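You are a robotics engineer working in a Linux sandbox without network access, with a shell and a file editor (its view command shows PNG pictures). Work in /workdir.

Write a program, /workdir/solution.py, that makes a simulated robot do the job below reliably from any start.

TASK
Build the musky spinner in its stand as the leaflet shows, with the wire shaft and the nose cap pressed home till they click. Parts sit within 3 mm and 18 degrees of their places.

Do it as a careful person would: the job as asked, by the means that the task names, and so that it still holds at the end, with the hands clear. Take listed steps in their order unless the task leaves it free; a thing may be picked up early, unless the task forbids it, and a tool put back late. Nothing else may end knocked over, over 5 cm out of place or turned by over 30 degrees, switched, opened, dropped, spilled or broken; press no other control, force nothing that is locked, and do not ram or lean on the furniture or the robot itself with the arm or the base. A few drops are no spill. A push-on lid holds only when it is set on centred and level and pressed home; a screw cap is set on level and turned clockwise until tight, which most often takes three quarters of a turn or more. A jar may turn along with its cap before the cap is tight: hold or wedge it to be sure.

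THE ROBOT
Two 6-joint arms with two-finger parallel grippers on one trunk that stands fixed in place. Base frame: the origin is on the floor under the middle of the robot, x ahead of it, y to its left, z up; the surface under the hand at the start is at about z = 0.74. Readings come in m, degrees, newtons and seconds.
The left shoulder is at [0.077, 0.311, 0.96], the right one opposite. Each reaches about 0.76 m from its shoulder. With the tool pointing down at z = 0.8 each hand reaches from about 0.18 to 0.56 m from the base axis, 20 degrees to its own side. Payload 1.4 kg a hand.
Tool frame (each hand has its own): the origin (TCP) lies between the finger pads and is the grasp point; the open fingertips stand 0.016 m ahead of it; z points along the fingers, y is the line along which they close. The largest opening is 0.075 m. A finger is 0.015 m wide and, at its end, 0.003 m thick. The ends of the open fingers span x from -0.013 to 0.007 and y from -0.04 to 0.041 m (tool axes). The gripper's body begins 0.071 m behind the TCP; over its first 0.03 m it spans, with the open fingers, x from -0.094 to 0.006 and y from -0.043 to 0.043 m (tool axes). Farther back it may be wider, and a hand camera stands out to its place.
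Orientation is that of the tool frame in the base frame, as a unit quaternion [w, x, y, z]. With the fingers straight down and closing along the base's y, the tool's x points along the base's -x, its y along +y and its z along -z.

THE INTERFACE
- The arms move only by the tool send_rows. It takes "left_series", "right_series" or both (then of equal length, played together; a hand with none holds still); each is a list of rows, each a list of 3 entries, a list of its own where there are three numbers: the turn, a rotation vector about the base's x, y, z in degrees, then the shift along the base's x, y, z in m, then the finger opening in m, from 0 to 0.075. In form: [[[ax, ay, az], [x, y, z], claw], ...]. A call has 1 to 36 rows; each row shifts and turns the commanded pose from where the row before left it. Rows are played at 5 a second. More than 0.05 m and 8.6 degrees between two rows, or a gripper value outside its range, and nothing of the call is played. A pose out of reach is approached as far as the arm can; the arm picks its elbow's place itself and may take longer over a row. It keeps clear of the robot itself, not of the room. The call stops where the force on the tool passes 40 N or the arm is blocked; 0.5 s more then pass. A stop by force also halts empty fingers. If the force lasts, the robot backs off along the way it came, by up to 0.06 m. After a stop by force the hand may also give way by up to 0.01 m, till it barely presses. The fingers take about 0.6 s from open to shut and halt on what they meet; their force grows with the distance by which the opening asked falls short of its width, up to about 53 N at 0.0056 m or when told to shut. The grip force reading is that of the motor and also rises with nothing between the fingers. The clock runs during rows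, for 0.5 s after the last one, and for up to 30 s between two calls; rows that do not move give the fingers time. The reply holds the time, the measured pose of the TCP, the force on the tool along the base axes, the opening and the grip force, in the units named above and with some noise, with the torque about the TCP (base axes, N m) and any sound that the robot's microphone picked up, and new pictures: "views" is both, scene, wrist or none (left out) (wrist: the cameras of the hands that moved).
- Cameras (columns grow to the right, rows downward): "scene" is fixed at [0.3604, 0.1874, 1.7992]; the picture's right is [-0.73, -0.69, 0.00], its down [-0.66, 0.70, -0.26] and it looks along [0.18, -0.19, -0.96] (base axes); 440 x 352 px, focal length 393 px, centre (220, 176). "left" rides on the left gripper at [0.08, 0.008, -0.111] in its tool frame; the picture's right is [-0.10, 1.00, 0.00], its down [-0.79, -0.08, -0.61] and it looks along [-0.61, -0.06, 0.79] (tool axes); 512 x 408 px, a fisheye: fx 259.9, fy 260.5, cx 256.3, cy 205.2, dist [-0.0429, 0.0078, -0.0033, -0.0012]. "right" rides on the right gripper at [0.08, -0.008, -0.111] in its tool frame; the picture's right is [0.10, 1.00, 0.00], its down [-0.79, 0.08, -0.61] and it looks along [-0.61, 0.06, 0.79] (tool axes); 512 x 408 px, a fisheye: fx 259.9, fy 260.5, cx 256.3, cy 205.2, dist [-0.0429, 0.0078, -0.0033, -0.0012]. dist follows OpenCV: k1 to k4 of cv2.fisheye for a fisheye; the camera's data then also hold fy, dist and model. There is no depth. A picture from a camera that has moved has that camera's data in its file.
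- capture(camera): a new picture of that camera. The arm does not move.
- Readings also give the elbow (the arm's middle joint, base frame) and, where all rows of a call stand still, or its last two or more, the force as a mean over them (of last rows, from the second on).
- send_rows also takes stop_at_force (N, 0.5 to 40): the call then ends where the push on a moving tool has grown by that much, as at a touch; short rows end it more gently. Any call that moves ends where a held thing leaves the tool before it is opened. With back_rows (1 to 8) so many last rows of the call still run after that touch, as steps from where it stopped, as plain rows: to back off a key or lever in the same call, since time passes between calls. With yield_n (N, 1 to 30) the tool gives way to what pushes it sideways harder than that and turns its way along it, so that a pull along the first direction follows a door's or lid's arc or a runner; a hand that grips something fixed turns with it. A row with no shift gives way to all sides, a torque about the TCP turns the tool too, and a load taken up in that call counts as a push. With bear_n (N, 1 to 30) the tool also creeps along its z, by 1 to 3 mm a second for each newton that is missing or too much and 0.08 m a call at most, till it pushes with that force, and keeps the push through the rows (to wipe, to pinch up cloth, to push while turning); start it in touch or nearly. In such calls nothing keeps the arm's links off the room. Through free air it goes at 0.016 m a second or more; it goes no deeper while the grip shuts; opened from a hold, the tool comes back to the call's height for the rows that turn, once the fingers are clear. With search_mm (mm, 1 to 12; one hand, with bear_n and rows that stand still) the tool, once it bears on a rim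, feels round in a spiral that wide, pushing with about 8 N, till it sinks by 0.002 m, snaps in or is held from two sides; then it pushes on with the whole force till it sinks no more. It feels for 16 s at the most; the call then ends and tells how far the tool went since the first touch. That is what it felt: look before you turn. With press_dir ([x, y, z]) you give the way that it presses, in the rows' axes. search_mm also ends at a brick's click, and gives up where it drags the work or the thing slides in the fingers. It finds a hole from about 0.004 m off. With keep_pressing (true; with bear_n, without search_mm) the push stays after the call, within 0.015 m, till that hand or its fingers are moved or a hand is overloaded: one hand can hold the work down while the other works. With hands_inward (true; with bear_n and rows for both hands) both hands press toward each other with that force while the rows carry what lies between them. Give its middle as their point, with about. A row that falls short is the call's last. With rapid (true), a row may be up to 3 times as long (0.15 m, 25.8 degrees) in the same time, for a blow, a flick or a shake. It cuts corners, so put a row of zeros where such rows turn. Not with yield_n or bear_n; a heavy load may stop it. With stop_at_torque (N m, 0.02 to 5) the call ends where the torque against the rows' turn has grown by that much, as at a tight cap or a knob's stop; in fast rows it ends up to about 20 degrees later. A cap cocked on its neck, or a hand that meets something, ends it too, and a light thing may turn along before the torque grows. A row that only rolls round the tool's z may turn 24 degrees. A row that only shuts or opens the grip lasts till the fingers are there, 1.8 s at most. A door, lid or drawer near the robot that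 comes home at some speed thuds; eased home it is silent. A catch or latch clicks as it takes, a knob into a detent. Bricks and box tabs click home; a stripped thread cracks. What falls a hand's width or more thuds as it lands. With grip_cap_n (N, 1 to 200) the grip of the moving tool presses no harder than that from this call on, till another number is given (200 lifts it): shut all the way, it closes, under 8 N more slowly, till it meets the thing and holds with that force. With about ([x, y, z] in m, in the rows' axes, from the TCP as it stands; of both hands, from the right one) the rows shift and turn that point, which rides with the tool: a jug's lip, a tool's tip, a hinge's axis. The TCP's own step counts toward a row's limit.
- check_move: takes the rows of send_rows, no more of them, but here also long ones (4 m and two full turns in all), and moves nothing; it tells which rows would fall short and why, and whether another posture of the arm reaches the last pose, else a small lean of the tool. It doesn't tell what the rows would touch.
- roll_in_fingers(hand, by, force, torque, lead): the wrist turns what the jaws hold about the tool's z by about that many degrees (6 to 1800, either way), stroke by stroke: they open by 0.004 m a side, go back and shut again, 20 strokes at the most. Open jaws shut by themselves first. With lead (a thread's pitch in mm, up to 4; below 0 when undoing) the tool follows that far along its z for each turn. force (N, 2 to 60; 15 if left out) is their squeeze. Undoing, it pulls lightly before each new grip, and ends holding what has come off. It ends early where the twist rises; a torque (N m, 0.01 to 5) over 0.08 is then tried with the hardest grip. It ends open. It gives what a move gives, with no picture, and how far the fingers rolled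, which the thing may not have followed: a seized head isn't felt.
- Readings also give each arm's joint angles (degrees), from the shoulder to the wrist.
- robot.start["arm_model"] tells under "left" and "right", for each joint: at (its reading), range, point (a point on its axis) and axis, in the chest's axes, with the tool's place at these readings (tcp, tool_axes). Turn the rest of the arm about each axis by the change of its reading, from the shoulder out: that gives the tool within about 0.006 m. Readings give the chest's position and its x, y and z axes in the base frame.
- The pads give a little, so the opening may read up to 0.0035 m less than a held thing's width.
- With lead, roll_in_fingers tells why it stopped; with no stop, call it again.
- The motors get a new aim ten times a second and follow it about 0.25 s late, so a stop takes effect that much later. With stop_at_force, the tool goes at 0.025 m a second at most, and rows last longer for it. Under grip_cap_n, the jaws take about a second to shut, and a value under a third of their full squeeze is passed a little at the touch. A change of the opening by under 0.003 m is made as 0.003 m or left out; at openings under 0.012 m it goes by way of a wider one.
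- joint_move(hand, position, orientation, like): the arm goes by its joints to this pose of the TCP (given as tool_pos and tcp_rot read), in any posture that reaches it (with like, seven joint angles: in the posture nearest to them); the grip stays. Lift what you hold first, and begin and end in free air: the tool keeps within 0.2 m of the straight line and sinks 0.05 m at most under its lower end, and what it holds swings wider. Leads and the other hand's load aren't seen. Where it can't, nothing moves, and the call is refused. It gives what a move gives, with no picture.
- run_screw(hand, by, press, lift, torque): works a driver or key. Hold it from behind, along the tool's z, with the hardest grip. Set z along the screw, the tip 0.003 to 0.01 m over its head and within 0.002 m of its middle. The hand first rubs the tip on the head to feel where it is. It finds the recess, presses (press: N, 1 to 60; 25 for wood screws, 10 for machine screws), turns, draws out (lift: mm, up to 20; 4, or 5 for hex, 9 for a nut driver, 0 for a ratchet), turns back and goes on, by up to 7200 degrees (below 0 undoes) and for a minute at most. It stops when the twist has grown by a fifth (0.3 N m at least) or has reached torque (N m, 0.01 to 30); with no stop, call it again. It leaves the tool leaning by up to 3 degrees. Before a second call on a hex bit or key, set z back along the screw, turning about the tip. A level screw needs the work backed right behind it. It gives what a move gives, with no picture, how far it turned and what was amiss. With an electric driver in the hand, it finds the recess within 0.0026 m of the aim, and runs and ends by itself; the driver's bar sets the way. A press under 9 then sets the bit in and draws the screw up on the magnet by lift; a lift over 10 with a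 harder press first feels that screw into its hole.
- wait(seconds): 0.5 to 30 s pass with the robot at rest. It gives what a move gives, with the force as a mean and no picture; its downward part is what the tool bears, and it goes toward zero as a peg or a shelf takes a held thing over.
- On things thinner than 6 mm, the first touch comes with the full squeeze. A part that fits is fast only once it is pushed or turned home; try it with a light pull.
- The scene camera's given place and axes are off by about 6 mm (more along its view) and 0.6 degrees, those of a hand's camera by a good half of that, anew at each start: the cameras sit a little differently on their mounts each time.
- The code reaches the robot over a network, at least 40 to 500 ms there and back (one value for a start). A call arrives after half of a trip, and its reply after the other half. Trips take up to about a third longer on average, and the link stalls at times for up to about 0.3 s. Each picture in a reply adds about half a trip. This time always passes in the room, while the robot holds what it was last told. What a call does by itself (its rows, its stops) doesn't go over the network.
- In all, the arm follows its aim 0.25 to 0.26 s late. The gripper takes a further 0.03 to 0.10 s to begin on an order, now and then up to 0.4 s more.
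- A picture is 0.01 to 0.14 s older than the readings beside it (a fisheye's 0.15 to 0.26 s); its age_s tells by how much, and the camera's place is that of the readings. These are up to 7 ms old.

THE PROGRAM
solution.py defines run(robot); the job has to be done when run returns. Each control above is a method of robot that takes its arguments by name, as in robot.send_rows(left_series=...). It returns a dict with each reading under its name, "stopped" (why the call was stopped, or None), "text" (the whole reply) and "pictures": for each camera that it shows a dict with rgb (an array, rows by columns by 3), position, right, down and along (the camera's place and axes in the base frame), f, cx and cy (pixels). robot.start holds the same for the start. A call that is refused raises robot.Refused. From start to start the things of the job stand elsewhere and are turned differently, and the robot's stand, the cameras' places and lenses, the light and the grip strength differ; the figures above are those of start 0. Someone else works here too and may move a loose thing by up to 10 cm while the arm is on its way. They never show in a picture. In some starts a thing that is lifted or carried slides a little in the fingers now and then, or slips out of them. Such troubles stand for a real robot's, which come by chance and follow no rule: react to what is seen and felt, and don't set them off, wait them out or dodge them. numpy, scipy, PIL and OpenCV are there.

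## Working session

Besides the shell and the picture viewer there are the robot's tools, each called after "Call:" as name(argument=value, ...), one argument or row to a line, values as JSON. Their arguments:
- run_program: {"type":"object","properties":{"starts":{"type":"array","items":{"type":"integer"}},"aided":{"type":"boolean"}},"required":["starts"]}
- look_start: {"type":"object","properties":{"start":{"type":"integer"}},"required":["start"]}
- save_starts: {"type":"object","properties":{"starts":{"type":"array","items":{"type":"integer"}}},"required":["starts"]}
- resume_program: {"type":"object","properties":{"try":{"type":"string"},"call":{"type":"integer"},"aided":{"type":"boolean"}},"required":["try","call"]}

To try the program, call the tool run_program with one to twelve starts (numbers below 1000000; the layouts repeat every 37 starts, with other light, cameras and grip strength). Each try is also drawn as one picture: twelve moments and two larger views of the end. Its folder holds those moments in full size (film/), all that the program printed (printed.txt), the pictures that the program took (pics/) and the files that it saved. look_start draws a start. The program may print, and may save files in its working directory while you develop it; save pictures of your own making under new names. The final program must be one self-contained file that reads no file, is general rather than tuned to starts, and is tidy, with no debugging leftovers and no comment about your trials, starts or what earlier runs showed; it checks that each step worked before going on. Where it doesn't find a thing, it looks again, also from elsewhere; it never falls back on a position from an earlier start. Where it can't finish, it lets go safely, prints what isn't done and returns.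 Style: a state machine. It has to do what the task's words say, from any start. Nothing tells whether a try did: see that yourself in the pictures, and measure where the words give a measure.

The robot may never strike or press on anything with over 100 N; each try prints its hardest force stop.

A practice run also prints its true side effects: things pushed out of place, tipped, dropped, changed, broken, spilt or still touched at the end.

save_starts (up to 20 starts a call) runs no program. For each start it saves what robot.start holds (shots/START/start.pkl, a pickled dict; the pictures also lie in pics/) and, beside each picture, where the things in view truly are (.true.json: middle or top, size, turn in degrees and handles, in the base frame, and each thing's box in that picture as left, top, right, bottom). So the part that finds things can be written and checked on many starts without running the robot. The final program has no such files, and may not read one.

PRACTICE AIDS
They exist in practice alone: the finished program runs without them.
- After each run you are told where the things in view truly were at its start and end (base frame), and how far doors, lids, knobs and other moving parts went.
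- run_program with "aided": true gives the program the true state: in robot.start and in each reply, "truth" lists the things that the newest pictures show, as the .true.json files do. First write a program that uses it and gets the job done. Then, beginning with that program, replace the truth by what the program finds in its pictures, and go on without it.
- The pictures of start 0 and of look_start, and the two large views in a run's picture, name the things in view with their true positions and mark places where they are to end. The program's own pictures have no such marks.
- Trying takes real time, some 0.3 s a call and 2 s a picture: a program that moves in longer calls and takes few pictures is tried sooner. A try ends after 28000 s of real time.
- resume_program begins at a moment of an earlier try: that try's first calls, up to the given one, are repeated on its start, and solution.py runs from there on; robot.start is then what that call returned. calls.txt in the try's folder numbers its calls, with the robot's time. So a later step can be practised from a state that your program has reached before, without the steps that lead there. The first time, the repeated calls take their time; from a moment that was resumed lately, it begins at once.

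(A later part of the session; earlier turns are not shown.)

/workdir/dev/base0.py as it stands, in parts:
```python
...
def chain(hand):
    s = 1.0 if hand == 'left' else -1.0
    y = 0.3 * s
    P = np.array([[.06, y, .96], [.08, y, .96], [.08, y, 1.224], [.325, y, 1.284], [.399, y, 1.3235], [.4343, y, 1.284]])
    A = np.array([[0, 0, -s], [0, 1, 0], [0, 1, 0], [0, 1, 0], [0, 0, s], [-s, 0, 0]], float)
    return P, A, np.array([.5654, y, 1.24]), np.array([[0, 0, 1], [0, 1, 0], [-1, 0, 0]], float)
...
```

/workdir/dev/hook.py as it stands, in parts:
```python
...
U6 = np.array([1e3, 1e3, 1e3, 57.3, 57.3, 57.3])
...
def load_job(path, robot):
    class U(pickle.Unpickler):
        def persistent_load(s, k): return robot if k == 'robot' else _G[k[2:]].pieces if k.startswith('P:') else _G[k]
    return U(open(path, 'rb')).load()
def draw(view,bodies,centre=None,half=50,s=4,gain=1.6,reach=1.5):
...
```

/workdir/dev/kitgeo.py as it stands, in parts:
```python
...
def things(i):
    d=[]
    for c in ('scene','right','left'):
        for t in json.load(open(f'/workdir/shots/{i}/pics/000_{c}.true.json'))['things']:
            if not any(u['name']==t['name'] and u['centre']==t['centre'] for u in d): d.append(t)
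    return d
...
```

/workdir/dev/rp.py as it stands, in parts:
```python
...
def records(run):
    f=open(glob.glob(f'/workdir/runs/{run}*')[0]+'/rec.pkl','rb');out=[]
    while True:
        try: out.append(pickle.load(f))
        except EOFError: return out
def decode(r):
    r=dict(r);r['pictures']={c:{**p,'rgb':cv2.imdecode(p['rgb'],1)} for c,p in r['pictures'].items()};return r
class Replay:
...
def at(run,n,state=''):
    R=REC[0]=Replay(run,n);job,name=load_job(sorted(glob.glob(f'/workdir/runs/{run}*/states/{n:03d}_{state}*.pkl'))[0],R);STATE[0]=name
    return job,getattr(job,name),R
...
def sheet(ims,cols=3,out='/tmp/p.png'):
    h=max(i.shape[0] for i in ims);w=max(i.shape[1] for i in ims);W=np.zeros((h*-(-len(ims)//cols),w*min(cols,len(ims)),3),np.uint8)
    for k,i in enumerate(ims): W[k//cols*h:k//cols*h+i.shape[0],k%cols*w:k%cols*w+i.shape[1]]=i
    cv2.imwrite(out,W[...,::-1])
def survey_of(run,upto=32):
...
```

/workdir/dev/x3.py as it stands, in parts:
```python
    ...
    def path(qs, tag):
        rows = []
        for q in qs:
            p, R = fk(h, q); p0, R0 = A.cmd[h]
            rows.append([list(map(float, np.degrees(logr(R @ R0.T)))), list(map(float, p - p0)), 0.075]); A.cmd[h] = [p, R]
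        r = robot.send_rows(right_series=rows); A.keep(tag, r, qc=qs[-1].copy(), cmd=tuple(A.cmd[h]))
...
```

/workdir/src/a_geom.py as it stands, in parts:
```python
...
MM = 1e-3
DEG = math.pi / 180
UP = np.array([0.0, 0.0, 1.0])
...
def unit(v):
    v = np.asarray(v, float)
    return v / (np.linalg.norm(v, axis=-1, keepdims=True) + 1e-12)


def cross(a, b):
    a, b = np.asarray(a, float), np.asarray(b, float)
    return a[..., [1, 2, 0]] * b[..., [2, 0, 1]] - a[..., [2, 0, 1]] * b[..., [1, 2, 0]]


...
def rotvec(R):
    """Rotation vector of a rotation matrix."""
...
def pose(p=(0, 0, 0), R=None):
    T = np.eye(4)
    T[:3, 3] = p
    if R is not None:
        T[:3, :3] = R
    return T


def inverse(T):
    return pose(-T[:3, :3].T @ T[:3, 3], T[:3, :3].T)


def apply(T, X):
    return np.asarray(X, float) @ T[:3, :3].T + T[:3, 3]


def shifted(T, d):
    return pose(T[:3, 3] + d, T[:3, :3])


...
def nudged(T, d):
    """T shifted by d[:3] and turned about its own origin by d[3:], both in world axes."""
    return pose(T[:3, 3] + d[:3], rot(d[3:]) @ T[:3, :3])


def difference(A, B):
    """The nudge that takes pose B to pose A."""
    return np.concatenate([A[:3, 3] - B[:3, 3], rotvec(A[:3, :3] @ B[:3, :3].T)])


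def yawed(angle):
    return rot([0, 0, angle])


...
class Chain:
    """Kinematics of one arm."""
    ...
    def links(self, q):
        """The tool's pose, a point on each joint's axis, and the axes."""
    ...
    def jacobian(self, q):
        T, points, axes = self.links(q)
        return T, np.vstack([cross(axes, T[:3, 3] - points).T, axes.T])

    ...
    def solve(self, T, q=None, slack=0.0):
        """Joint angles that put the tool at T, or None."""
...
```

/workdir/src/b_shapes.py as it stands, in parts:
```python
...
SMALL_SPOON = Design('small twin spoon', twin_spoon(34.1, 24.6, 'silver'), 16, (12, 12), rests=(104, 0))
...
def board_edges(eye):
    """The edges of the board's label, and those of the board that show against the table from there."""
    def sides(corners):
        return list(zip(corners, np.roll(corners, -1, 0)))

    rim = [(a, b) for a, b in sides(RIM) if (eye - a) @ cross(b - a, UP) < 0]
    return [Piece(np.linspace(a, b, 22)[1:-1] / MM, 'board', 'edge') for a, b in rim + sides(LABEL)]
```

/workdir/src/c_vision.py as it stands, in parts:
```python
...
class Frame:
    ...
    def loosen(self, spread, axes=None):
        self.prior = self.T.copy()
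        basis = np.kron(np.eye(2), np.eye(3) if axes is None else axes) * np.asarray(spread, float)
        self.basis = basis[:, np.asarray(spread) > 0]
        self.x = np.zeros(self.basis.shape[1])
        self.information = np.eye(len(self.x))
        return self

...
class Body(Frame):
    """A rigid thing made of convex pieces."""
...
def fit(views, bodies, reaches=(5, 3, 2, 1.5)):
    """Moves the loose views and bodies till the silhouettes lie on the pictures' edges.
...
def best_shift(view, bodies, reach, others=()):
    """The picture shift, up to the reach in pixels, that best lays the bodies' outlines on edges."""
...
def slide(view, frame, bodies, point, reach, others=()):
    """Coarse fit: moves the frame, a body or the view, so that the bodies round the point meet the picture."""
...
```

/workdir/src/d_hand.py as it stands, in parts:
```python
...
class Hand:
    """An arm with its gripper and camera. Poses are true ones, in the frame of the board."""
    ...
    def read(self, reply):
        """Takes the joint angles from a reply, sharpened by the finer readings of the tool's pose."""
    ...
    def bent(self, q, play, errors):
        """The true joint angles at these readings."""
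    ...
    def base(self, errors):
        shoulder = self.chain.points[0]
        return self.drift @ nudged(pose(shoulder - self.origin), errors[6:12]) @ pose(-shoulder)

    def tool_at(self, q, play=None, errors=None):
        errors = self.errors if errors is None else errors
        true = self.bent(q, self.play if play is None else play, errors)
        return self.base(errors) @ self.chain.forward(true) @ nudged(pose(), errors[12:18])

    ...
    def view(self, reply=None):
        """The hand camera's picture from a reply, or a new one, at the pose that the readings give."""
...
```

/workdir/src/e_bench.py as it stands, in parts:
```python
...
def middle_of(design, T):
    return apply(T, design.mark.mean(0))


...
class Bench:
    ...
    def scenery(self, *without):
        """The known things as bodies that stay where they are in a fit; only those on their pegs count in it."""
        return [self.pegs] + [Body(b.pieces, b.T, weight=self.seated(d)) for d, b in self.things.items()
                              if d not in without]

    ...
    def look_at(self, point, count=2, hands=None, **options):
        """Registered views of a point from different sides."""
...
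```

View /tmp/p1.png

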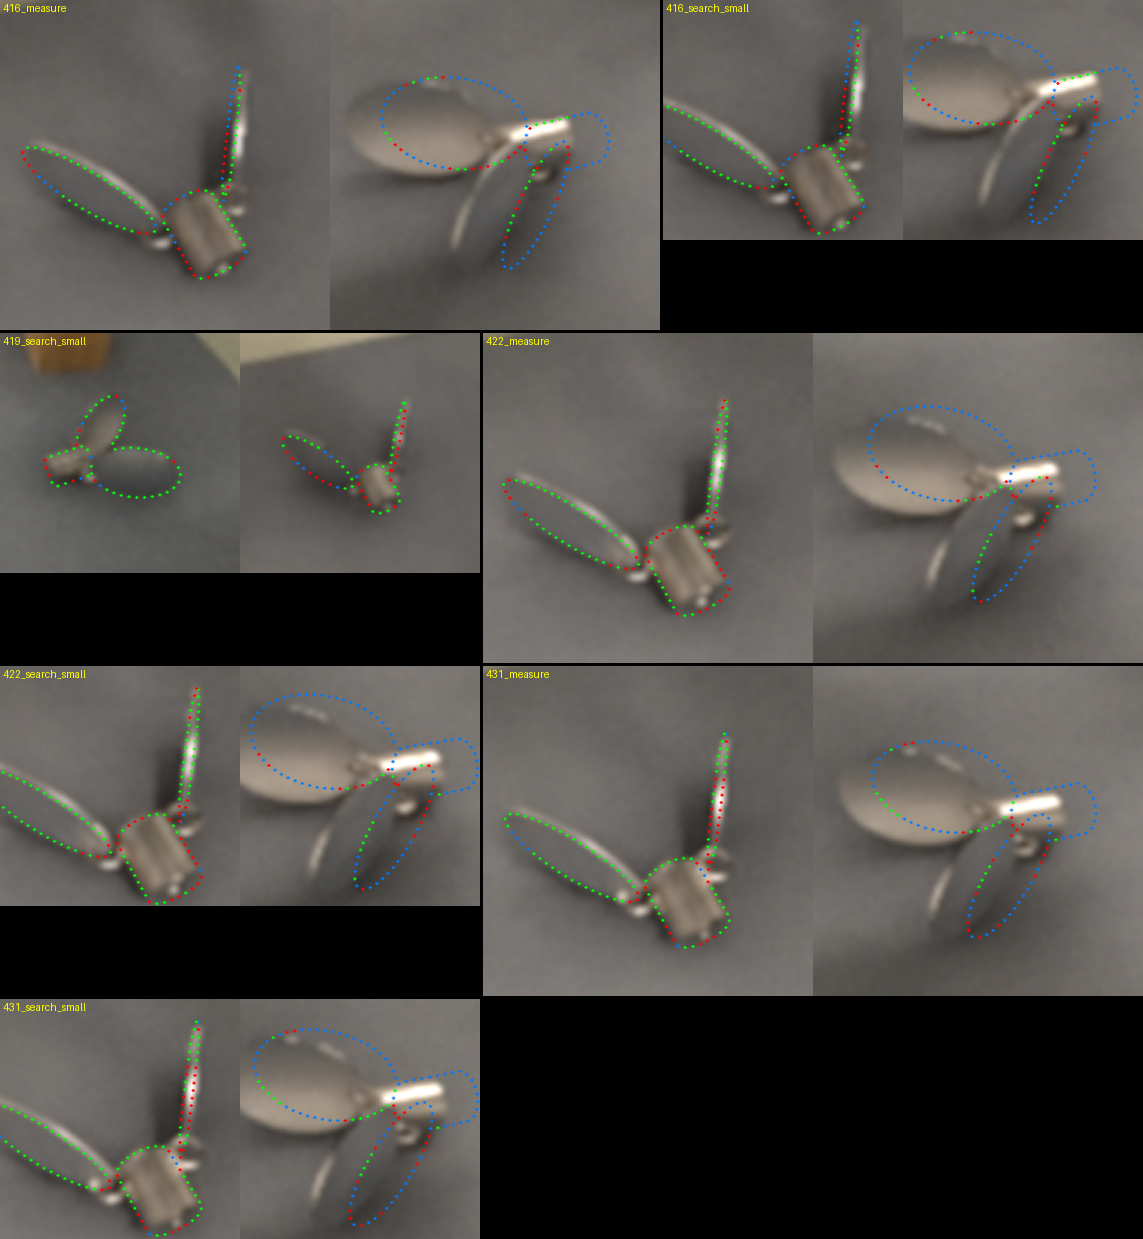

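View /tmp/p.png

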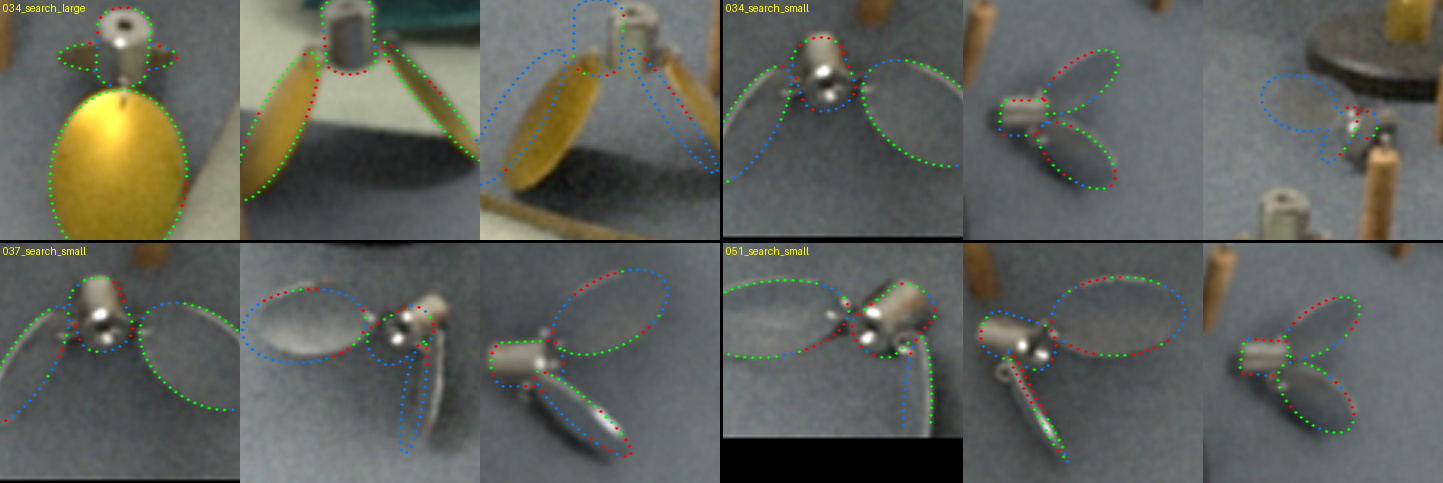

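```bash
cd /workdir/dev && cat > n1.py <<'EOF'
from rp import *
def wide(b,v):
    v=copy.copy(v);v.own=[copy.copy(v.own[0])];T0=v.hand.tool_at(v.q,v.play)@v.hand.mount
    v.T=T0;v.loosen([4*MM]*3+[1*DEG]*3);known=b.scenery()
    sh,sc=best_shift(v,[k for k in known if k.weight>0],20)
    P=apply(T0,[0,0,.25]);slide(v,v,[k for k in known if k.weight>0],P,20)
    fit([v],known+[Body(board_edges(v.p),pose(),weight=.3)],(4,3,2,1.5))
    m=sum(k.seen[0] for k in known if k.weight>0)
    d=difference(v.T,T0);return sh,sc,m,d*U6
if __name__=='__main__':
  job,st,R=at('028_start13',414,'choose');b=job.bench
  for h in b.hands: print(h.name,h.errors[:6]/DEG,h.errors[6:9]*1e3,h.errors[9:12]/DEG,h.errors[12:15]*1e3,h.errors[15:]/DEG)
  T=b.things[SMALL_SPOON].T
  for v in b.look_at(middle_of(SMALL_SPOON,T),distances=(0.17,0.21,0.26,0.34),without=[SMALL_SPOON]):
    print(v.hand.name,np.degrees(v.q),v.matched,*wide(b,v))
  b=survey_of('028_start15',31)
  for h in b.hands: print(h.name,h.errors[:6]/DEG,h.errors[6:9]*1e3,h.errors[9:12]/DEG,h.errors[12:15]*1e3,h.errors[15:]/DEG)
  for v in b.views: print(v.hand.name[0],np.degrees(v.q).round(),int(v.matched),*wide(b,v))
EOF
python n1.py
```

```text
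left [ 0.87  0.3   0.03  5.28 -0.72 -2.28] [46.23 15.58 -3.89] [ 0.5  -0.71 -0.  ] [-0.46  0.03 -0.01] [-0.1  -0.16  0.    0.05  0.05  0.29 -0.12 -0.04 -0.03]
right [-1.79  0.45  0.44  0.85 -2.3   2.17] [18.63 13.15 -1.42] [-0.23 -1.19 -0.  ] [-0.42  0.1   0.29] [-0.26  0.01  0.    0.04  0.05  0.2  -0.13 -0.03 -0.03]
left [17.59 51.67 65.28 33.7  90.48  3.1 ] 136.0 [0. 0.] 0.6592476952850389 [155. 139.] [-0.41  0.98  0.69 -0.1   0.02 -0.05]
left [  9.12  68.45  35.19  72.41  53.19 -97.5 ] 21.342718839645386 [ 8. -2.] 0.42704731180563954 [131.    69.74] [-6.25  1.18 -0.32 -0.02  0.75 -0.35]
left [-1.38  0.32 -0.15  0.3  -0.86 -5.52] [-1.4  15.21 -1.21] [ 0.12 -0.86  0.  ] [-0.32  0.17 -0.21] [-0.06 -0.24  0.01  0.05  0.05  0.3  -0.09 -0.03 -0.03]
right [ 1.3   0.38  0.4   3.05 -0.1  -2.21] [24.69 18.84 -1.63] [-0.08 -0.97  0.  ] [-0.04  0.03  0.11] [-0.02  0.02 -0.01  0.05  0.05  0.25 -0.13 -0.04 -0.03]
l [ -6. -11. 128.  43.  71. -60.] 214 [0. 0.] 0.49774643843618094 [250.   211.14] [-0.41 -0.38 -0.65 -0.02 -0.03 -0.01]
l [ 13.  -1. 101.  77.  90.  -3.] 70 [-1.  0.] 0.4755348558581965 [92.  70.1] [-0.19  0.45 -0.76 -0.08 -0.12  0.1 ]
l [ 28.   8. 108.  43.  96.  37.] 205 [0. 0.] 0.5496654270786283 [252.   207.77] [-0.09  0.09  0.13  0.02 -0.04  0.06]
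l [ 45.   9. 100.  60.  91.   5.] 161 [0. 0.] 0.5211085294854925 [201.   161.54] [-0.28  0.47 -1.21 -0.12 -0.17  0.04]
l [19.  7. 94. 69. 96. 11.] 124 [0. 0.] 0.5200379780510711 [174.  124.4] [-0.72 -0.17 -0.33 -0.07 -0.09  0.02]
l [  3.   3. 114.  47.  90.  18.] 219 [0. 0.] 0.5068329066085225 [263.   218.77] [-0.31  0.1  -0.18 -0.02 -0.05  0.03]
r [ 18. -11. 127.  37.  80. -38.] 114 [0. 0.] 0.49593717058216086 [139.   112.63] [-0.02  0.16  0.25 -0.03  0.04 -0.01]
r [31.  7. 92. 78. 91. 16.] 99 [0. 0.] 0.4653680238104686 [125.    99.54] [ 0.32 -0.04 -0.59  0.05 -0.1   0.06]
r [ 42.  21.  91.  48. 100.  50.] 240 [0. 0.] 0.5223323012235065 [271.   239.94] [-0.22 -0.23  0.11  0.01  0.01 -0.03]
r [55. 27. 78. 66. 93. 15.] 121 [0. 0.] 0.5081926196217771 [139.   122.71] [-0.78  0.13  0.03 -0.1  -0.13  0.09]
r [34. 18. 81. 74. 99. 26.] 171 [0. 0.] 0.5177880662305446 [194.   173.17] [-0.68  0.03 -1.24  0.11 -0.05  0.  ]
r [ 21.   8. 109.  48.  94.  36.] 123 [0. 1.] 0.5216478045244032 [151.   120.28] [-0.2   0.03 -0.88  0.03 -0.03 -0.02]
l [ -5.   1. 129.  27.  91.   7.] 206 [0. 0.] 0.5341988679708086 [245.   205.26] [-0.31 -0.05  0.49 -0.01  0.03  0.08]
l [-8. 39. 77. 41. 85. -9.] 128 [-2.  1.] 0.49204925602080896 [188.   136.52] [-0.11  1.86 -0.79 -0.05 -0.12  0.22]
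l [ 12.  30.  90.  41. 124.  64.] 170 [1. 1.] 0.5611728721670313 [191.  170.2] [-0.02 -1.78  0.04  0.07  0.09 -0.11]
l [15. 45. 66. 45. 91.  7.] 229 [2. 0.] 0.4910446663514909 [278.   228.03] [ 0.4  -1.51  0.31  0.02  0.09 -0.26]
l [ 27.  54.  55.  58. 126.  74.] 163 [0. 0.] 0.4924611656202506 [189.  164.8] [0.35 0.28 0.06 0.06 0.15 0.07]
l [ 21.   9. 121.  28.  92.   8.] 235 [0. 0.] 0.5146772786615843 [290.   231.51] [-0.34 -0.47 -0.56  0.06 -0.07 -0.01]
r [ 46.  20. 104.  37. 107.  52.] 203 [0. 0.] 0.4776224173630596 [256.   203.38] [ 0.25  0.07  0.03 -0.    0.02 -0.  ]
r [25. 44. 68. 41. 90.  3.] 167 [ 0. -1.] 0.5212037406707588 [227.   167.52] [-0.22  0.47  0.05  0.01 -0.16 -0.07]
r [ 10.  66.  31.  77.  52. -86.] 73 [-5.  0.] 0.33267787753591044 [255.   118.02] [-0.11 -0.95  2.3  -0.47  0.28  0.9 ]
r [39. 55. 58. 27. 89.  2.] 163 [0. 0.] 0.4652793682404463 [194.  163.2] [ 0.28 -0.01 -0.24  0.08 -0.    0.04]
r [ 46.  66.  32.  45. 111.  33.] 161 [1. 1.] 0.4185249156015645 [234.   199.21] [-1.64 -2.09  0.54  0.05  0.   -0.04]
r [52. 43. 69. 41. 90.  4.] 183 [0. 0.] 0.5384966401439154 [202.   184.02] [-0.2  -0.1  -0.25 -0.06 -0.12  0.04]
```

```bash
cd /workdir/dev && cat > n2.py <<'EOF'
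from n1 import *
def best(b,v):
    T0=v.hand.tool_at(v.q,v.play)@v.hand.mount;known=b.scenery();out=[]
    for roll in (-3,-1.5,0,1.5,3):
      for dz in (-6,0,6):
        w=copy.copy(v);w.own=[copy.copy(v.own[0])];w.T=T0@pose([0,0,dz*MM],yawed(roll*DEG));w.loosen([6*MM]*3+[2*DEG]*3)
        slide(w,w,[k for k in known if k.weight>0],apply(T0,[0,0,.25]),20)
        fit([w],known+[Body(board_edges(w.p),pose(),weight=.3)],(6,4,3,2,1.5))
        out.append((sum(k.seen[0] for k in known if k.weight>0),w))
    m,w=max(out,key=lambda o:o[0][1]);print(m,difference(w.T,T0)*U6,'in tool',(inverse(T0@inverse(v.hand.mount))@w.T@inverse(v.hand.mount))[:3,3]*1e3,rotvec((inverse(T0@inverse(v.hand.mount))@w.T@inverse(v.hand.mount))[:3,:3])/DEG)
    Tt,J=v.hand.chain.jacobian(v.q+v.hand.errors[:6]);print(' dq',np.linalg.solve(J,difference(w.T@inverse(v.hand.mount),T0@inverse(v.hand.mount)))/DEG)
    return w
job,st,R=at('028_start13',414,'choose');b=job.bench
T=b.things[SMALL_SPOON].T
v=b.look_at(middle_of(SMALL_SPOON,T),distances=(0.17,0.21,0.26,0.34),without=[SMALL_SPOON])[1]
w=best(b,v);ims=[draw(w,b.scenery()+[Body(board_edges(w.p),pose())],None,(250,200),1.5)]
print(R.L[416][2]['text'][:900]);print(np.round(R.L[416][1]['left_series'][-8][0],1),len(R.L[416][1]['left_series']),R.L[416][2]['time']-R.L[415][2]['time'],R.L[416][2]['pictures']['left'].get('age_s'))
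b=survey_of('028_start15',31);v=b.views[20];w=best(b,v);ims.append(draw(w,b.scenery()+[Body(board_edges(w.p),pose())],None,(250,200),1.5))
sheet(ims,2)
EOF
python n2.py
```

```text
[128. 100.] [-9.37  1.41 -0.92 -0.15  0.69  0.11] in tool [-1.82 -9.5   0.57] [ 0.4  -0.34 -0.48]
 dq [-0.03 -4.3   8.57 -3.68 -0.26  0.1 ]
time: 990.7
left_tool_pos: [0.5824, 0.1505, 0.8252]
left_tcp_rot: [0.244, 0.767, 0.558, -0.203]
left_wrist_force: [-5.3, -0.5, -0.9]
left_mean force: [-3.18, -0.59, -0.75]
left_torque: [-0.05, -0.33, 0.01]
left_opening: 0.075
left_finger_force: 0.0
left_joint angles: [9.1, 68.5, 0.0, 35.2, 72.4, 53.2, -97.5]
left_elbow: [0.3219, 0.258, 1.0571]
right_tool_pos: [0.3792, 0.0436, 1.0057]
right_tcp_rot: [0.416, -0.39, 0.802, 0.18]
right_wrist_force: [0.3, 0.5, -1.1]
right_mean force: [0.38, 0.61, 0.23]
right_torque: [0.01, 0.0, -0.02]
right_opening: 0.0272
right_finger_force: 0.1
right_joint angles: [46.7, 6.9, 0.0, 105.7, 13.5, 87.8, -4.1]
right_elbow: [0.0961, -0.2621, 1.222]
left joints allow a turn about the tool's z of: [20.0, -10.0]
chest position: [0.0, -0.0001, 0.96]
chest axes: [[1.0, 0.0, 0.0], [0.0, 1.0, 0.0], [0.0, 0.0, 1.0]]
[-1.6 -0.7 -3.9] 23 5.5 0.24
[265.   195.46] [-7.94  0.25 -0.92 -0.17  0.12  0.2 ] in tool [-0.51  8.34  1.9 ] [-0.24  0.15 -0.07]
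 dq [ 0.24 -5.47 11.01 -5.41  0.15  0.04]
```

View /tmp/p.png

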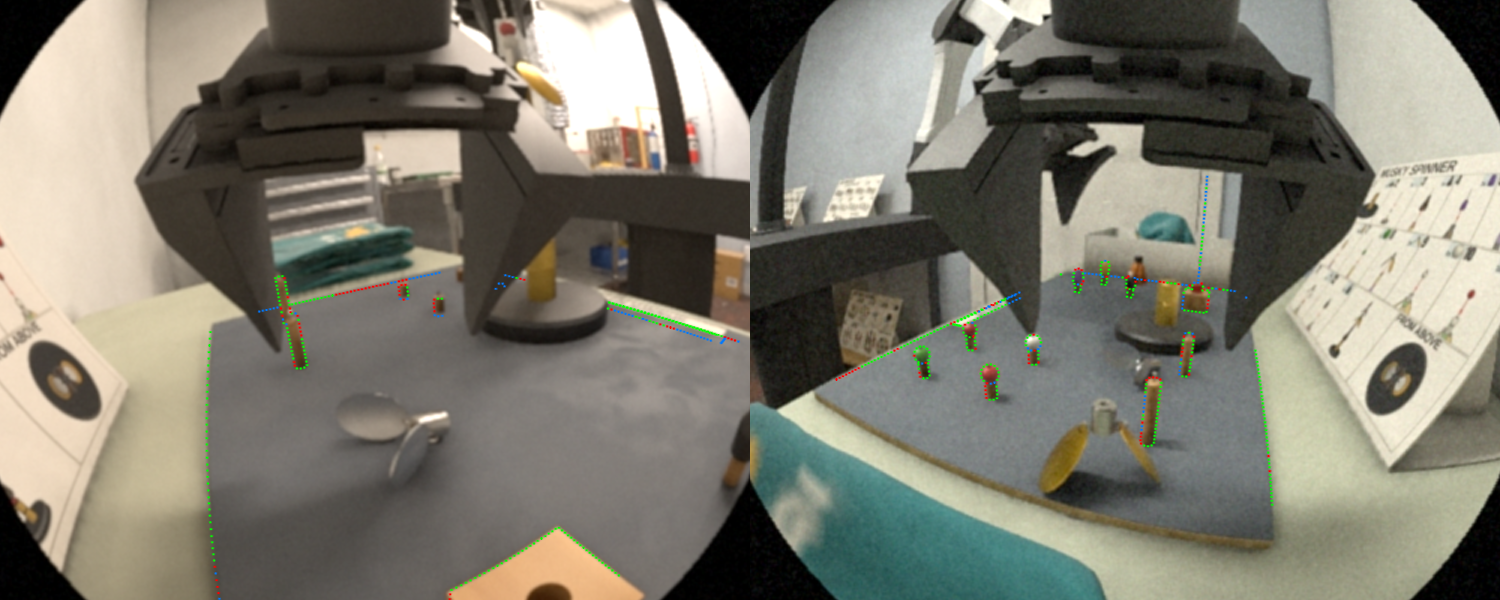

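```bash
cd /workdir/dev && cat > n3.py <<'EOF'
"""dataset of wide-registered views: python n3.py run..."""
from rp import *
def wide(b,v,without=()):
    T0=v.T.copy();known=b.scenery(*without);good=[k for k in known if k.weight>0];out=[]
    for d in ((0,0,0),(-6,0,0),(6,0,0),(0,6,0),(0,-6,0),(-12,0,0)):
        w=copy.copy(v);w.T=shifted(T0,np.array(d)*MM);w.loosen([5*MM]*3+[1.2*DEG]*3)
        if d!=(0,0,0): slide(w,w,good,apply(T0,[0,0,.25]),6)
        fit([w],known+[Body(board_edges(w.p),pose(),weight=.3)],(5,3,2,1.5))
        m=sum(k.seen[0] for k in good);out.append((m,w))
        if m[1]>.72*m[0]: break
    m,w=max(out,key=lambda o:o[0][1]);return m,w
for run in sys.argv[1:]:
    L=records(run);S=sorted(glob.glob(f'/workdir/runs/{run}/states/*.pkl'));N=[int(os.path.basename(s)[:3]) for s in S]
    R=Replay(run);job,_=load_job([s for s in S if 'arrange' in s or 'recover' in s][0],R);b0=job.bench;H={h.name:h for h in b0.hands};D=[]
    for h in H.values(): h.drift=pose()
    for name,kw,r in L[1:]:
        n=r['n']
        if 'left_joint angles' not in r: continue
        for h in H.values(): h.read(r)
        if name!='send_rows' or not r['pictures'] : continue
        k=max(i for i in range(len(N)) if N[i]<n);st=os.path.basename(S[k])[4:-4]
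        if st in('align','thread') : continue
        h=H['left' if 'left_series' in kw else 'right']
        if h.opening<.015 or h.name not in r['pictures']: continue
        if st=='survey': b=b0
        else: b=load_job(S[k],R)[0].bench
        v=h.view(decode(r));m,w=wide(b,v)
        if m[1]>50 and m[1]>.62*m[0]: D.append(dict(n=n,hand=h.name,q=h.q,play=h.play,T=w.T,cov=w.basis@np.linalg.inv(w.information)@w.basis.T,m=m,st=st,d=difference(w.T,v.T)))
    pickle.dump((D,{k:(h.errors,h.mount,h.origin) for k,h in H.items()}),open(f'/tmp/views_{run}.pkl','wb'))
    print(run,len(D),flush=True)
EOF
(python n3.py 028_start4 028_start13 025_start1 > /tmp/a.txt 2>&1 &); time python n3.py 028_start8 028_start15 028_start10; sleep 20; cat /tmp/a.txt
```

```text
028_start8 84
028_start15 178
028_start10 60
028_start4 56
028_start13 97
025_start1 123
real	0m48.183s
user	0m47.326s
sys	0m0.474s
```

```bash
cd /workdir/dev && cat > n4.py <<'EOF'
from rp import *
from scipy.optimize import least_squares
class Fake:
    def __init__(s): s.start=pickle.load(open('/workdir/shots/0/start.pkl','rb'))
EXTRA={'none':[], 'gain':[.01]*6,'sin':[.01]*12,'len':[.003]*6,'sag56':[.2*DEG]*2,'play4':[.3*DEG]*3,'sq':[.01]*6}
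def model(h,d,e,x,kinds):
    q=d['q'].copy();k=0;dq=np.zeros(6);dl=np.zeros(6)
    for kind in kinds:
        p=x[k:k+len(EXTRA[kind])];k+=len(p)
        if kind=='gain': dq+=p*(q-Chain.REST)
        if kind=='sq': dq+=p*(q-Chain.REST)**2
        if kind=='sin': dq+=p[:6]*np.sin(q)+p[6:]*np.cos(q)
        if kind=='len': dl=p
        if kind=='play4': dq[1:4]+=p*d['play'][1:4]
        if kind=='sag56':
            T,P,A=h.chain.links(q);c=apply(T,[-.04,0,-.09]);dq[4:]+=p*[9.81*cross(c-P[j],-UP)@A[j] for j in (4,5)]
    true=h.bent(q,d['play'],e)+dq;T,P,A=h.chain.links(true)
    if dl.any():
        u=[unit(P[2]-P[1]),unit(P[3]-P[2]),unit(cross(A[2],P[3]-P[2])),unit(cross(A[3],A[4])),A[4],A[1]]
        T=shifted(T,dl@np.array(u))
    return h.base(e)@T@nudged(pose(),e[12:18])@h.mount
def load(run,name):
    D,H=pickle.load(open(f'/tmp/views_{run}.pkl','rb'));h=Hand(Fake(),name);h.errors,h.mount,h.origin=H[name]
    out=[]
    for d in D:
        if d['hand']==name and not any(np.abs(d['q']-o['q']).max()<3*DEG for o in out): out.append(d)
    floor=np.diag([.4*MM]*3+[.07*DEG]*3)**2
    for d in out: d['root']=np.linalg.cholesky(np.linalg.inv(4*d['cov']+floor)).T
    return h,out
def solve(h,D,kinds,spread=None):
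    S=np.r_[Hand.SPREAD if spread is None else spread,sum([EXTRA[k] for k in kinds],[])];U=np.r_[Hand.USUAL,np.zeros(len(S)-24)]
    def res(z):
        p=U+S*z;return np.concatenate([d['root']@difference(model(h,d,p[:24],p[24:],kinds),d['T']) for d in D]+[z])
    z=np.r_[np.clip((h.errors-Hand.USUAL)/S[:24],-3,3),np.zeros(len(S)-24)]
    for it in range(3):
        r=res(z);J=np.array([res(z+1e-3*e)-r for e in np.eye(len(z))]).T/1e-3;dz=0*z
        for k in range(6):
            w=1/(1+((r+J@dz)/2.5)**2) if k else np.ones(len(r));w[-len(z):]=1;dz=-np.linalg.solve(J.T@(J*w[:,None]),J.T@(w*r))
        z=z+dz
    r=res(z);return U+S*z,r[:-len(z)],z
RUNS='028_start4 028_start8 028_start10 028_start13 028_start15 025_start1'.split()
if __name__=='__main__':
  for run in RUNS[int(sys.argv[1])::2]:
    for name in ('left','right'):
        h,D=load(run,name);s='%s %s n=%d'%(run,name,len(D))
        for kinds in ([],['gain'],['sin'],['len'],['sag56'],['play4']):
            p,r,z=solve(h,D,kinds);s+=' | %s %.0f'%(''.join(kinds),(2*2.5**2/2*np.log(1+(r/2.5)**2)).sum()+z@z)
        print(s,flush=True)
EOF
(python n4.py 0 > /tmp/a.txt 2>&1 &); time python n4.py 1; sleep 10; cat /tmp/a.txt
```

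```text
028_start8 left n=48 |  147 | gain 131 | sin 131 | len 143 | sag56 139 | play4 145
028_start8 right n=31 |  72 | gain 70 | sin 58 | len 68 | sag56 72 | play4 71
028_start13 left n=43 |  297 | gain 269 | sin 230 | len 264 | sag56 288 | play4 294
028_start13 right n=22 |  49 | gain 46 | sin 43 | len 46 | sag56 48 | play4 48
025_start1 left n=36 |  93 | gain 90 | sin 87 | len 91 | sag56 93 | play4 90
025_start1 right n=72 |  369 | gain 358 | sin 344 | len 363 | sag56 356 | play4 367
028_start4 left n=29 |  100 | gain 92 | sin 88 | len 97 | sag56 98 | play4 96
028_start4 right n=27 |  41 | gain 35 | sin 34 | len 38 | sag56 40 | play4 39
028_start10 left n=29 |  179 | gain 176 | sin 172 | len 177 | sag56 179 | play4 168
028_start10 right n=20 |  60 | gain 55 | sin 53 | len 54 | sag56 59 | play4 59
028_start15 left n=16 |  52 | gain 50 | sin 48 | len 51 | sag56 52 | play4 52
028_start15 right n=19 |  85 | gain 80 | sin 67 | len 73 | sag56 85 | play4 81
real	1m8.395s
user	1m8.089s
sys	0m0.091s
```

```bash
cd /workdir/dev && cat > n5.py <<'EOF'
from n4 import *
def show(e): return ' '.join('%5.1f'%x for x in np.r_[e[:6]/DEG,e[6:9]*1e3,e[9:11]/DEG,e[12:15]*1e3])+' |'+' '.join('%5.2f'%x for x in e[15:24]/DEG)
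for run,name in (('028_start13','left'),('028_start15','right'),('025_start1','right'),('028_start8','left'),('028_start10','left')):
    h,D=load(run,name);p,r,z=solve(h,D,[]);p2,r2,z2=solve(h,D,['sin']);print(run,name);print(show(h.errors));print(show(p));print(show(p2),(p2[24:]/DEG).round(1))
    for d in sorted(D,key=lambda d:-np.linalg.norm(d['d'][:3]+cross(d['d'][3:],d['T'][:3,2]*.18)))[:5]:
        f=lambda x:(x[:3]+cross(x[3:],d['T'][:3,2]*.18))*1e3
        print('  ',d['n'],d['st'],np.degrees(d['q']).round(),d['m'].astype(int),f(d['d']).round(1),f(difference(d['T'],model(h,d,p,[],[]))).round(1),f(difference(d['T'],model(h,d,p2[:24],p2[24:],['sin']))).round(1))
EOF
python n5.py
```

```text
028_start13 left
  0.9   0.3   0.0   5.3  -0.7  -2.3  46.2  15.6  -3.9   0.5  -0.7  -0.5   0.0  -0.0 |-0.10 -0.16  0.00  0.05  0.05  0.29 -0.12 -0.04 -0.03
  0.8   0.4  -0.0   5.5  -0.8  -2.3  45.6  15.7  -5.2   0.4  -0.9  -0.4  -0.4  -0.0 |-0.28 -0.04  0.02  0.05  0.03  0.29 -0.14 -0.04 -0.03
  1.1   0.8   0.4   5.2  -1.1  -2.4  45.2  16.0  -3.6   0.4  -0.9  -0.5  -0.4   0.9 |-0.30 -0.14  0.02  0.04  0.06  0.28 -0.12 -0.03 -0.04 [-0.2 -0.4 -0.6 -0.1  0.3 -0.  -0.3 -0.   0.3  0.3  0.4  0.1]
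   416 choose [  9.  68.  35.  72.  53. -98.] [125 109] [-11.1   0.7  -1.1] [-10.6   0.5  -1.8] [-9.   0.2 -0.9]
   476 choose [  9.  67.  38.  74.  53. -97.] [123  84] [-8.7  0.2 -0.6] [-8.2  0.1 -1.3] [-6.7 -0.1 -0.6]
   427 recover [ 13.  62.  39.  74.  67. -91.] [176 127] [-7.5  2.  -1. ] [-7.1  1.5 -1.7] [-5.7  1.3 -0.9]
   50 fetch [ 26.  21. 115.  13.  79. -17.] [187 141] [-1.9  0.3 -3.8] [-1.8  0.7 -4.2] [-2.   0.5 -4.5]
   21 survey [-12.  57.  43.  77.  68. -95.] [255 194] [-3.7 -1.6 -0.8] [-3.  -1.7 -0.9] [-2.  -0.9 -0.3]
028_start15 right
  1.3   0.4   0.4   3.1  -0.1  -2.2  24.5  19.0  -1.6  -0.1  -1.0   0.0   0.0   0.0 |-0.03  0.03 -0.01  0.04  0.05  0.25 -0.13 -0.04 -0.03
  1.3   1.3  -0.8   3.9   0.1  -2.2  21.9  17.0  -3.9   0.1  -1.2  -0.5   0.6   0.3 |-0.08  0.08 -0.03  0.03  0.03  0.21 -0.15 -0.04 -0.03
  1.5   0.9  -0.1   3.4   0.0  -2.2  21.5  16.1  -2.0   0.1  -1.2  -0.5   0.6   0.6 |-0.01  0.07 -0.03  0.04  0.04  0.21 -0.14 -0.04 -0.03 [-0.3  0.2 -0.8  0.3 -0.1  0.  -0.   0.5 -0.2  0.   0.2  0. ]
   27 survey [ 10.  66.  31.  77.  52. -86.] [263 189] [-8.8  0.3 -1.5] [-5.7  1.6 -0.7] [-4.9  1.2 -0.6]
   37 find [ 33.  68.  31.  62.  73. -42.] [262 209] [-5.1 -2.4 -1.1] [-2.7 -1.2 -0.6] [-2.  -0.8 -0.4]
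   83 recover [ 33.  65.  35.  60.  74. -42.] [239 202] [-3.4 -1.8 -0.9] [-1.2 -0.6 -0.4] [-0.6 -0.3 -0.2]
   29 survey [ 46.  66.  32.  45. 111.  33.] [234 199] [-1.7 -2.   0.5] [-0.3 -0.9  0.3] [ 0.1 -0.4  0.8]
   49 find [ 32.  62.  41.  40.  68. -28.] [208 155] [-2.  -0.2  0. ] [0.1 0.3 0.1] [0.2 0.5 0.1]
025_start1 right
  1.9   0.1   0.1   1.1   2.0   2.7  11.6 -11.1  -2.0   0.1  -0.7   0.0   0.3   0.1 |-0.24  0.16 -0.00  0.04  0.05  0.27 -0.11 -0.04 -0.04
  1.9   0.2  -0.1   1.2   2.1   2.7  10.4 -11.2  -3.2   0.1  -0.8  -0.9   0.2   0.0 |-0.33  0.31  0.00  0.04  0.04  0.28 -0.13 -0.03 -0.03
  2.3   0.1   0.1   1.1   1.9   2.7  10.6 -11.2  -2.3   0.1  -0.8  -0.9   0.3   0.6 |-0.30  0.24 -0.00  0.04  0.07  0.37 -0.13 -0.03 -0.03 [-0.2  0.1 -0.2  0.   0.1 -0.  -0.4  0.1 -0.  -0.1  0.3 -0. ]
   277 recover [ 17.  73.  17.  76.  75. -37.] [145 122] [-8.4 -2.2 -7.4] [-8.  -2.6 -7.4] [-7.8 -2.2 -7. ]
   265 recover [ -3.  67.  24.  85.  58. -80.] [161 126] [-7.6  1.3 -7.7] [-6.9  0.5 -7.7] [-6.4  0.4 -7.5]
   282 recover [ 13.  67.  22.  77.  89. -28.] [172 145] [-5.7 -0.9 -4.7] [-5.4 -1.5 -4.6] [-5.  -1.4 -4.3]
   47 fetch [34. 38. 90. 24. 95. 12.] [287 239] [-1.5 -0.2 -3.6] [-1.7 -0.8 -3.6] [-1.9 -0.8 -3.8]
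   488 fetch [ 31.  44. 104. -18.  75. -13.] [154 129] [ 2.7 -1.5  0.5] [ 2.6 -2.3  0.3] [ 2.3 -2.2 -0. ]
028_start8 left
 -0.7   0.6  -0.2   1.7  -0.9  -3.8   4.0 -17.5  -3.9   0.2  -1.2  -1.0   0.2   0.4 | 0.02  0.07  0.00  0.04  0.04  0.20 -0.15 -0.04 -0.03
 -0.6   0.2  -0.1   1.6  -0.9  -3.8   5.1 -17.3  -5.2   0.1  -1.2  -1.2  -0.0   0.1 |-0.04  0.19  0.01  0.05  0.06  0.32 -0.14 -0.03 -0.04
 -0.6   0.2   0.1   1.4  -0.9  -3.8   5.4 -17.3  -4.3   0.1  -1.3  -1.3  -0.0   0.8 |-0.03  0.09  0.01  0.04  0.05  0.47 -0.14 -0.02 -0.04 [ 0.   0.1 -0.   0.1 -0.1  0.  -0.1  0.   0.   0.1  0.4  0. ]
   67 fetch [ 14.  51.  69.  37.  73. -29.] [312 281] [-1.2  0.7 -4.4] [-1.5  0.8 -4.9] [-1.5  0.7 -4.9]
   610 fetch [ 4. 64. 52. 70. 77. 56.] [91 83] [ 2.1 -0.   0.2] [ 0.5 -0.  -0.1] [ 0.5 -0.2 -0.1]
   470 choose [  2.  53.  64.  68. 127. 105.] [87 72] [ 1.7 -0.8  0.7] [ 0.4 -0.6  0.5] [ 0.5 -0.6  0.6]
   491 fetch [  6.  65.  50.  73. 105. -45.] [86 57] [ 1.4 -0.9 -0.1] [ 0.2 -0.2 -0.3] [ 0.1 -0.  -0.2]
   591 fetch [16. 62. 53. 70. 90.  8.] [197 176] [ 1.5 -0.6  0.4] [ 0.2 -0.1  0. ] [ 0.1 -0.1 -0. ]
028_start10 left
  0.5  -0.0   0.3   0.8  -0.6   0.2   6.0  23.6  -1.3   0.1  -0.6  -0.5  -0.1   0.2 | 0.14 -0.05  0.00  0.04  0.05  0.23 -0.13 -0.04 -0.04
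  0.5  -0.1   0.0   0.9  -0.6   0.4   6.8  23.4  -3.2   0.1  -0.8  -0.3  -0.4  -0.3 | 0.12  0.06  0.01  0.05  0.06  0.35 -0.12 -0.03 -0.04
  0.9   0.1   0.1   0.9  -0.3   0.5   6.7  23.8  -3.3   0.1  -0.8  -0.4  -0.5  -0.2 | 0.11  0.05  0.02  0.04  0.05  0.38 -0.12 -0.02 -0.03 [-0.2 -0.1 -0.  -0.  -0.4 -0.1 -0.4 -0.1  0.1  0.1  0.2 -0.1]
   53 fetch [ 26.  22. 114.  17.  79. -21.] [231 198] [-0.7  1.3 -2.9] [-1.3  1.5 -2.7] [-1.4  1.3 -2.8]
   172 fetch [ 22.   8. 133.  10.  78. -24.] [240 216] [ 2.6 -1.8 -0.4] [ 2.1 -1.4 -0.2] [ 1.9 -1.5 -0.1]
   165 recover [ 39.   3. 115.  37.  91.   2.] [214 164] [ 2.4 -2.  -0.4] [ 2.3 -1.7 -0.2] [ 2.3 -1.6 -0.1]
   206 recover [-2. 43. 76. 51. 91.  1.] [134  99] [ 2.4 -1.9  0.3] [ 1.6 -1.2 -0.1] [ 1.6 -0.9 -0.1]
   183 fetch [ 23.  10. 130.  15.  78. -24.] [233 210] [ 0.9 -1.2 -2.5] [ 0.3 -0.9 -2.4] [ 0.2 -1.1 -2.4]
```

```bash
cd /workdir/dev && cat > n6.py <<'EOF'
from rp import *
for run in ('028_start13','028_start15','025_start1','028_start8','028_start4'):
    L=records(run)[1:];out=[]
    for (n0,k0,r0),(n1,k1,r1) in zip(L,L[1:]):
        if n0!='send_rows' or 'left_tool_pos' not in r1: continue
        h='left' if 'left_series' in k0 else 'right'
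        if h+'_series' in k1: continue
        d=np.linalg.norm(np.array(r1[h+'_tool_pos'])-r0[h+'_tool_pos'])*1e3;q=r0[h+'_joint angles']
        rows=k0[h+'_series'];still=sum(1 for r in rows[::-1][:6] if not any(r[1]))
        if d>.7 or q[3]<45: out.append((r0['n'],round(q[3]),round(q[4]),still,round(d,1)))
    print(run,out[:24])
L=records('028_start13')
for n in (416,21):
    name,k,r=L[n];print(np.array([x[1] for x in k['left_series'][-9:]]).T*1e3)
EOF
python n6.py
```

```text
028_start13 [(29, 28, 49, 3, np.float64(0.1)), (39, 99, 50, 0, np.float64(0.8)), (59, 100, 50, 0, np.float64(0.7)), (71, 125, -7, 0, np.float64(0.9)), (108, 116, 6, 0, np.float64(0.8)), (141, 100, 50, 0, np.float64(0.9)), (258, 100, 50, 0, np.float64(1.1)), (424, 52, 42, 3, np.float64(0.8)), (431, 38, 74, 3, np.float64(0.3)), (432, 100, 50, 0, np.float64(1.9)), (434, 101, 50, 0, np.float64(0.8)), (447, 100, 50, 0, np.float64(0.8)), (449, 101, 49, 0, np.float64(1.7)), (466, 36, 73, 1, np.float64(1.2)), (469, 52, 42, 3, np.float64(1.2))]
028_start15 [(29, 32, 45, 3, np.float64(0.5)), (30, 100, 50, 0, np.float64(1.1)), (36, 100, 50, 0, np.float64(1.9)), (37, 31, 62, 3, np.float64(2.5)), (42, 100, 50, 0, np.float64(0.7)), (49, 41, 40, 3, np.float64(0.1)), (52, 100, 50, 0, np.float64(2.1)), (55, 31, 62, 3, np.float64(5.3)), (56, 145, 34, 3, np.float64(1.1)), (64, 100, 50, 0, np.float64(1.0)), (65, 31, 62, 3, np.float64(1.9)), (70, 101, 50, 0, np.float64(1.0)), (77, 41, 40, 3, np.float64(0.1)), (80, 101, 49, 0, np.float64(1.2)), (83, 34, 60, 3, np.float64(0.7)), (93, 31, 62, 3, np.float64(2.4)), (98, 100, 50, 0, np.float64(1.3)), (105, 41, 40, 3, np.float64(0.1)), (110, 99, 50, 0, np.float64(1.9)), (111, 41, 53, 3, np.float64(0.5)), (121, 32, 62, 3, np.float64(3.2)), (133, 41, 40, 3, np.float64(0.1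)), (134, 101, 50, 0, np.float64(1.0)), (139, 40, 53, 3, np.float64(0.5))]
025_start1 [(31, 101, 49, 0, np.float64(1.6)), (36, 99, 51, 0, np.float64(1.4)), (56, 92, 51, 0, np.float64(1.4)), (267, 44, 69, 3, np.float64(0.5)), (282, 22, 77, 3, np.float64(3.4)), (291, 37, 48, 3, np.float64(0.3)), (330, 42, 51, 3, np.float64(0.3)), (334, 100, 49, 0, np.float64(1.2)), (382, 74, 77, 0, np.float64(1.8)), (483, 135, 10, 3, np.float64(1.0)), (583, 100, 50, 0, np.float64(0.9)), (592, 100, 49, 0, np.float64(1.0)), (594, 99, 51, 0, np.float64(2.6)), (600, 99, 50, 0, np.float64(1.3)), (602, 99, 50, 0, np.float64(1.4))]
028_start8 [(29, 40, 52, 3, np.float64(0.1)), (30, 101, 50, 0, np.float64(1.2)), (34, 99, 51, 0, np.float64(1.5)), (40, 100, 50, 0, np.float64(1.5)), (87, 96, 48, 0, np.float64(0.8)), (163, 100, 50, 0, np.float64(1.2)), (186, 101, 49, 0, np.float64(1.4)), (217, 100, 50, 0, np.float64(1.0)), (248, 100, 50, 0, np.float64(0.9)), (318, 135, 16, 0, np.float64(1.2)), (413, 101, 49, 0, np.float64(1.2)), (415, 100, 50, 0, np.float64(1.0)), (419, 100, 49, 0, np.float64(1.1)), (421, 100, 49, 0, np.float64(1.6)), (431, 71, 38, 2, np.float64(0.7)), (439, 100, 50, 0, np.float64(1.4)), (441, 101, 49, 0, np.float64(0.9)), (449, 100, 50, 0, np.float64(1.0)), (451, 100, 49, 0, np.float64(1.6)), (649, 124, -11, 3, np.float64(0.8))]
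028_start4 [(30, 38, 50, 3, np.float64(0.1)), (33, 100, 50, 0, np.float64(0.9)), (35, 100, 50, 0, np.float64(1.2)), (37, 99, 50, 0, np.float64(0.8)), (58, 100, 50, 0, np.float64(1.6)), (295, 100, 50, 0, np.float64(0.9)), (297, 100, 50, 0, np.float64(1.7)), (402, 29, 66, 3, np.float64(1.3))]
[[-0.6 -0.6 -0.6 -0.4 -0.5 -0.4  0.   0.   0. ]
 [-0.5 -0.8 -0.9 -1.  -1.2 -1.2  0.   0.   0. ]
 [ 0.4  0.5  0.7  0.9  1.   1.2  0.   0.   0. ]]
[[ 2.7  2.5  2.2  2.   1.8  1.8  0.   0.   0. ]
 [ 1.7  1.3  1.   0.7  0.4  0.3  0.   0.   0. ]
 [-4.1 -3.8 -3.5 -3.3 -3.1 -3.   0.   0.   0. ]]
```

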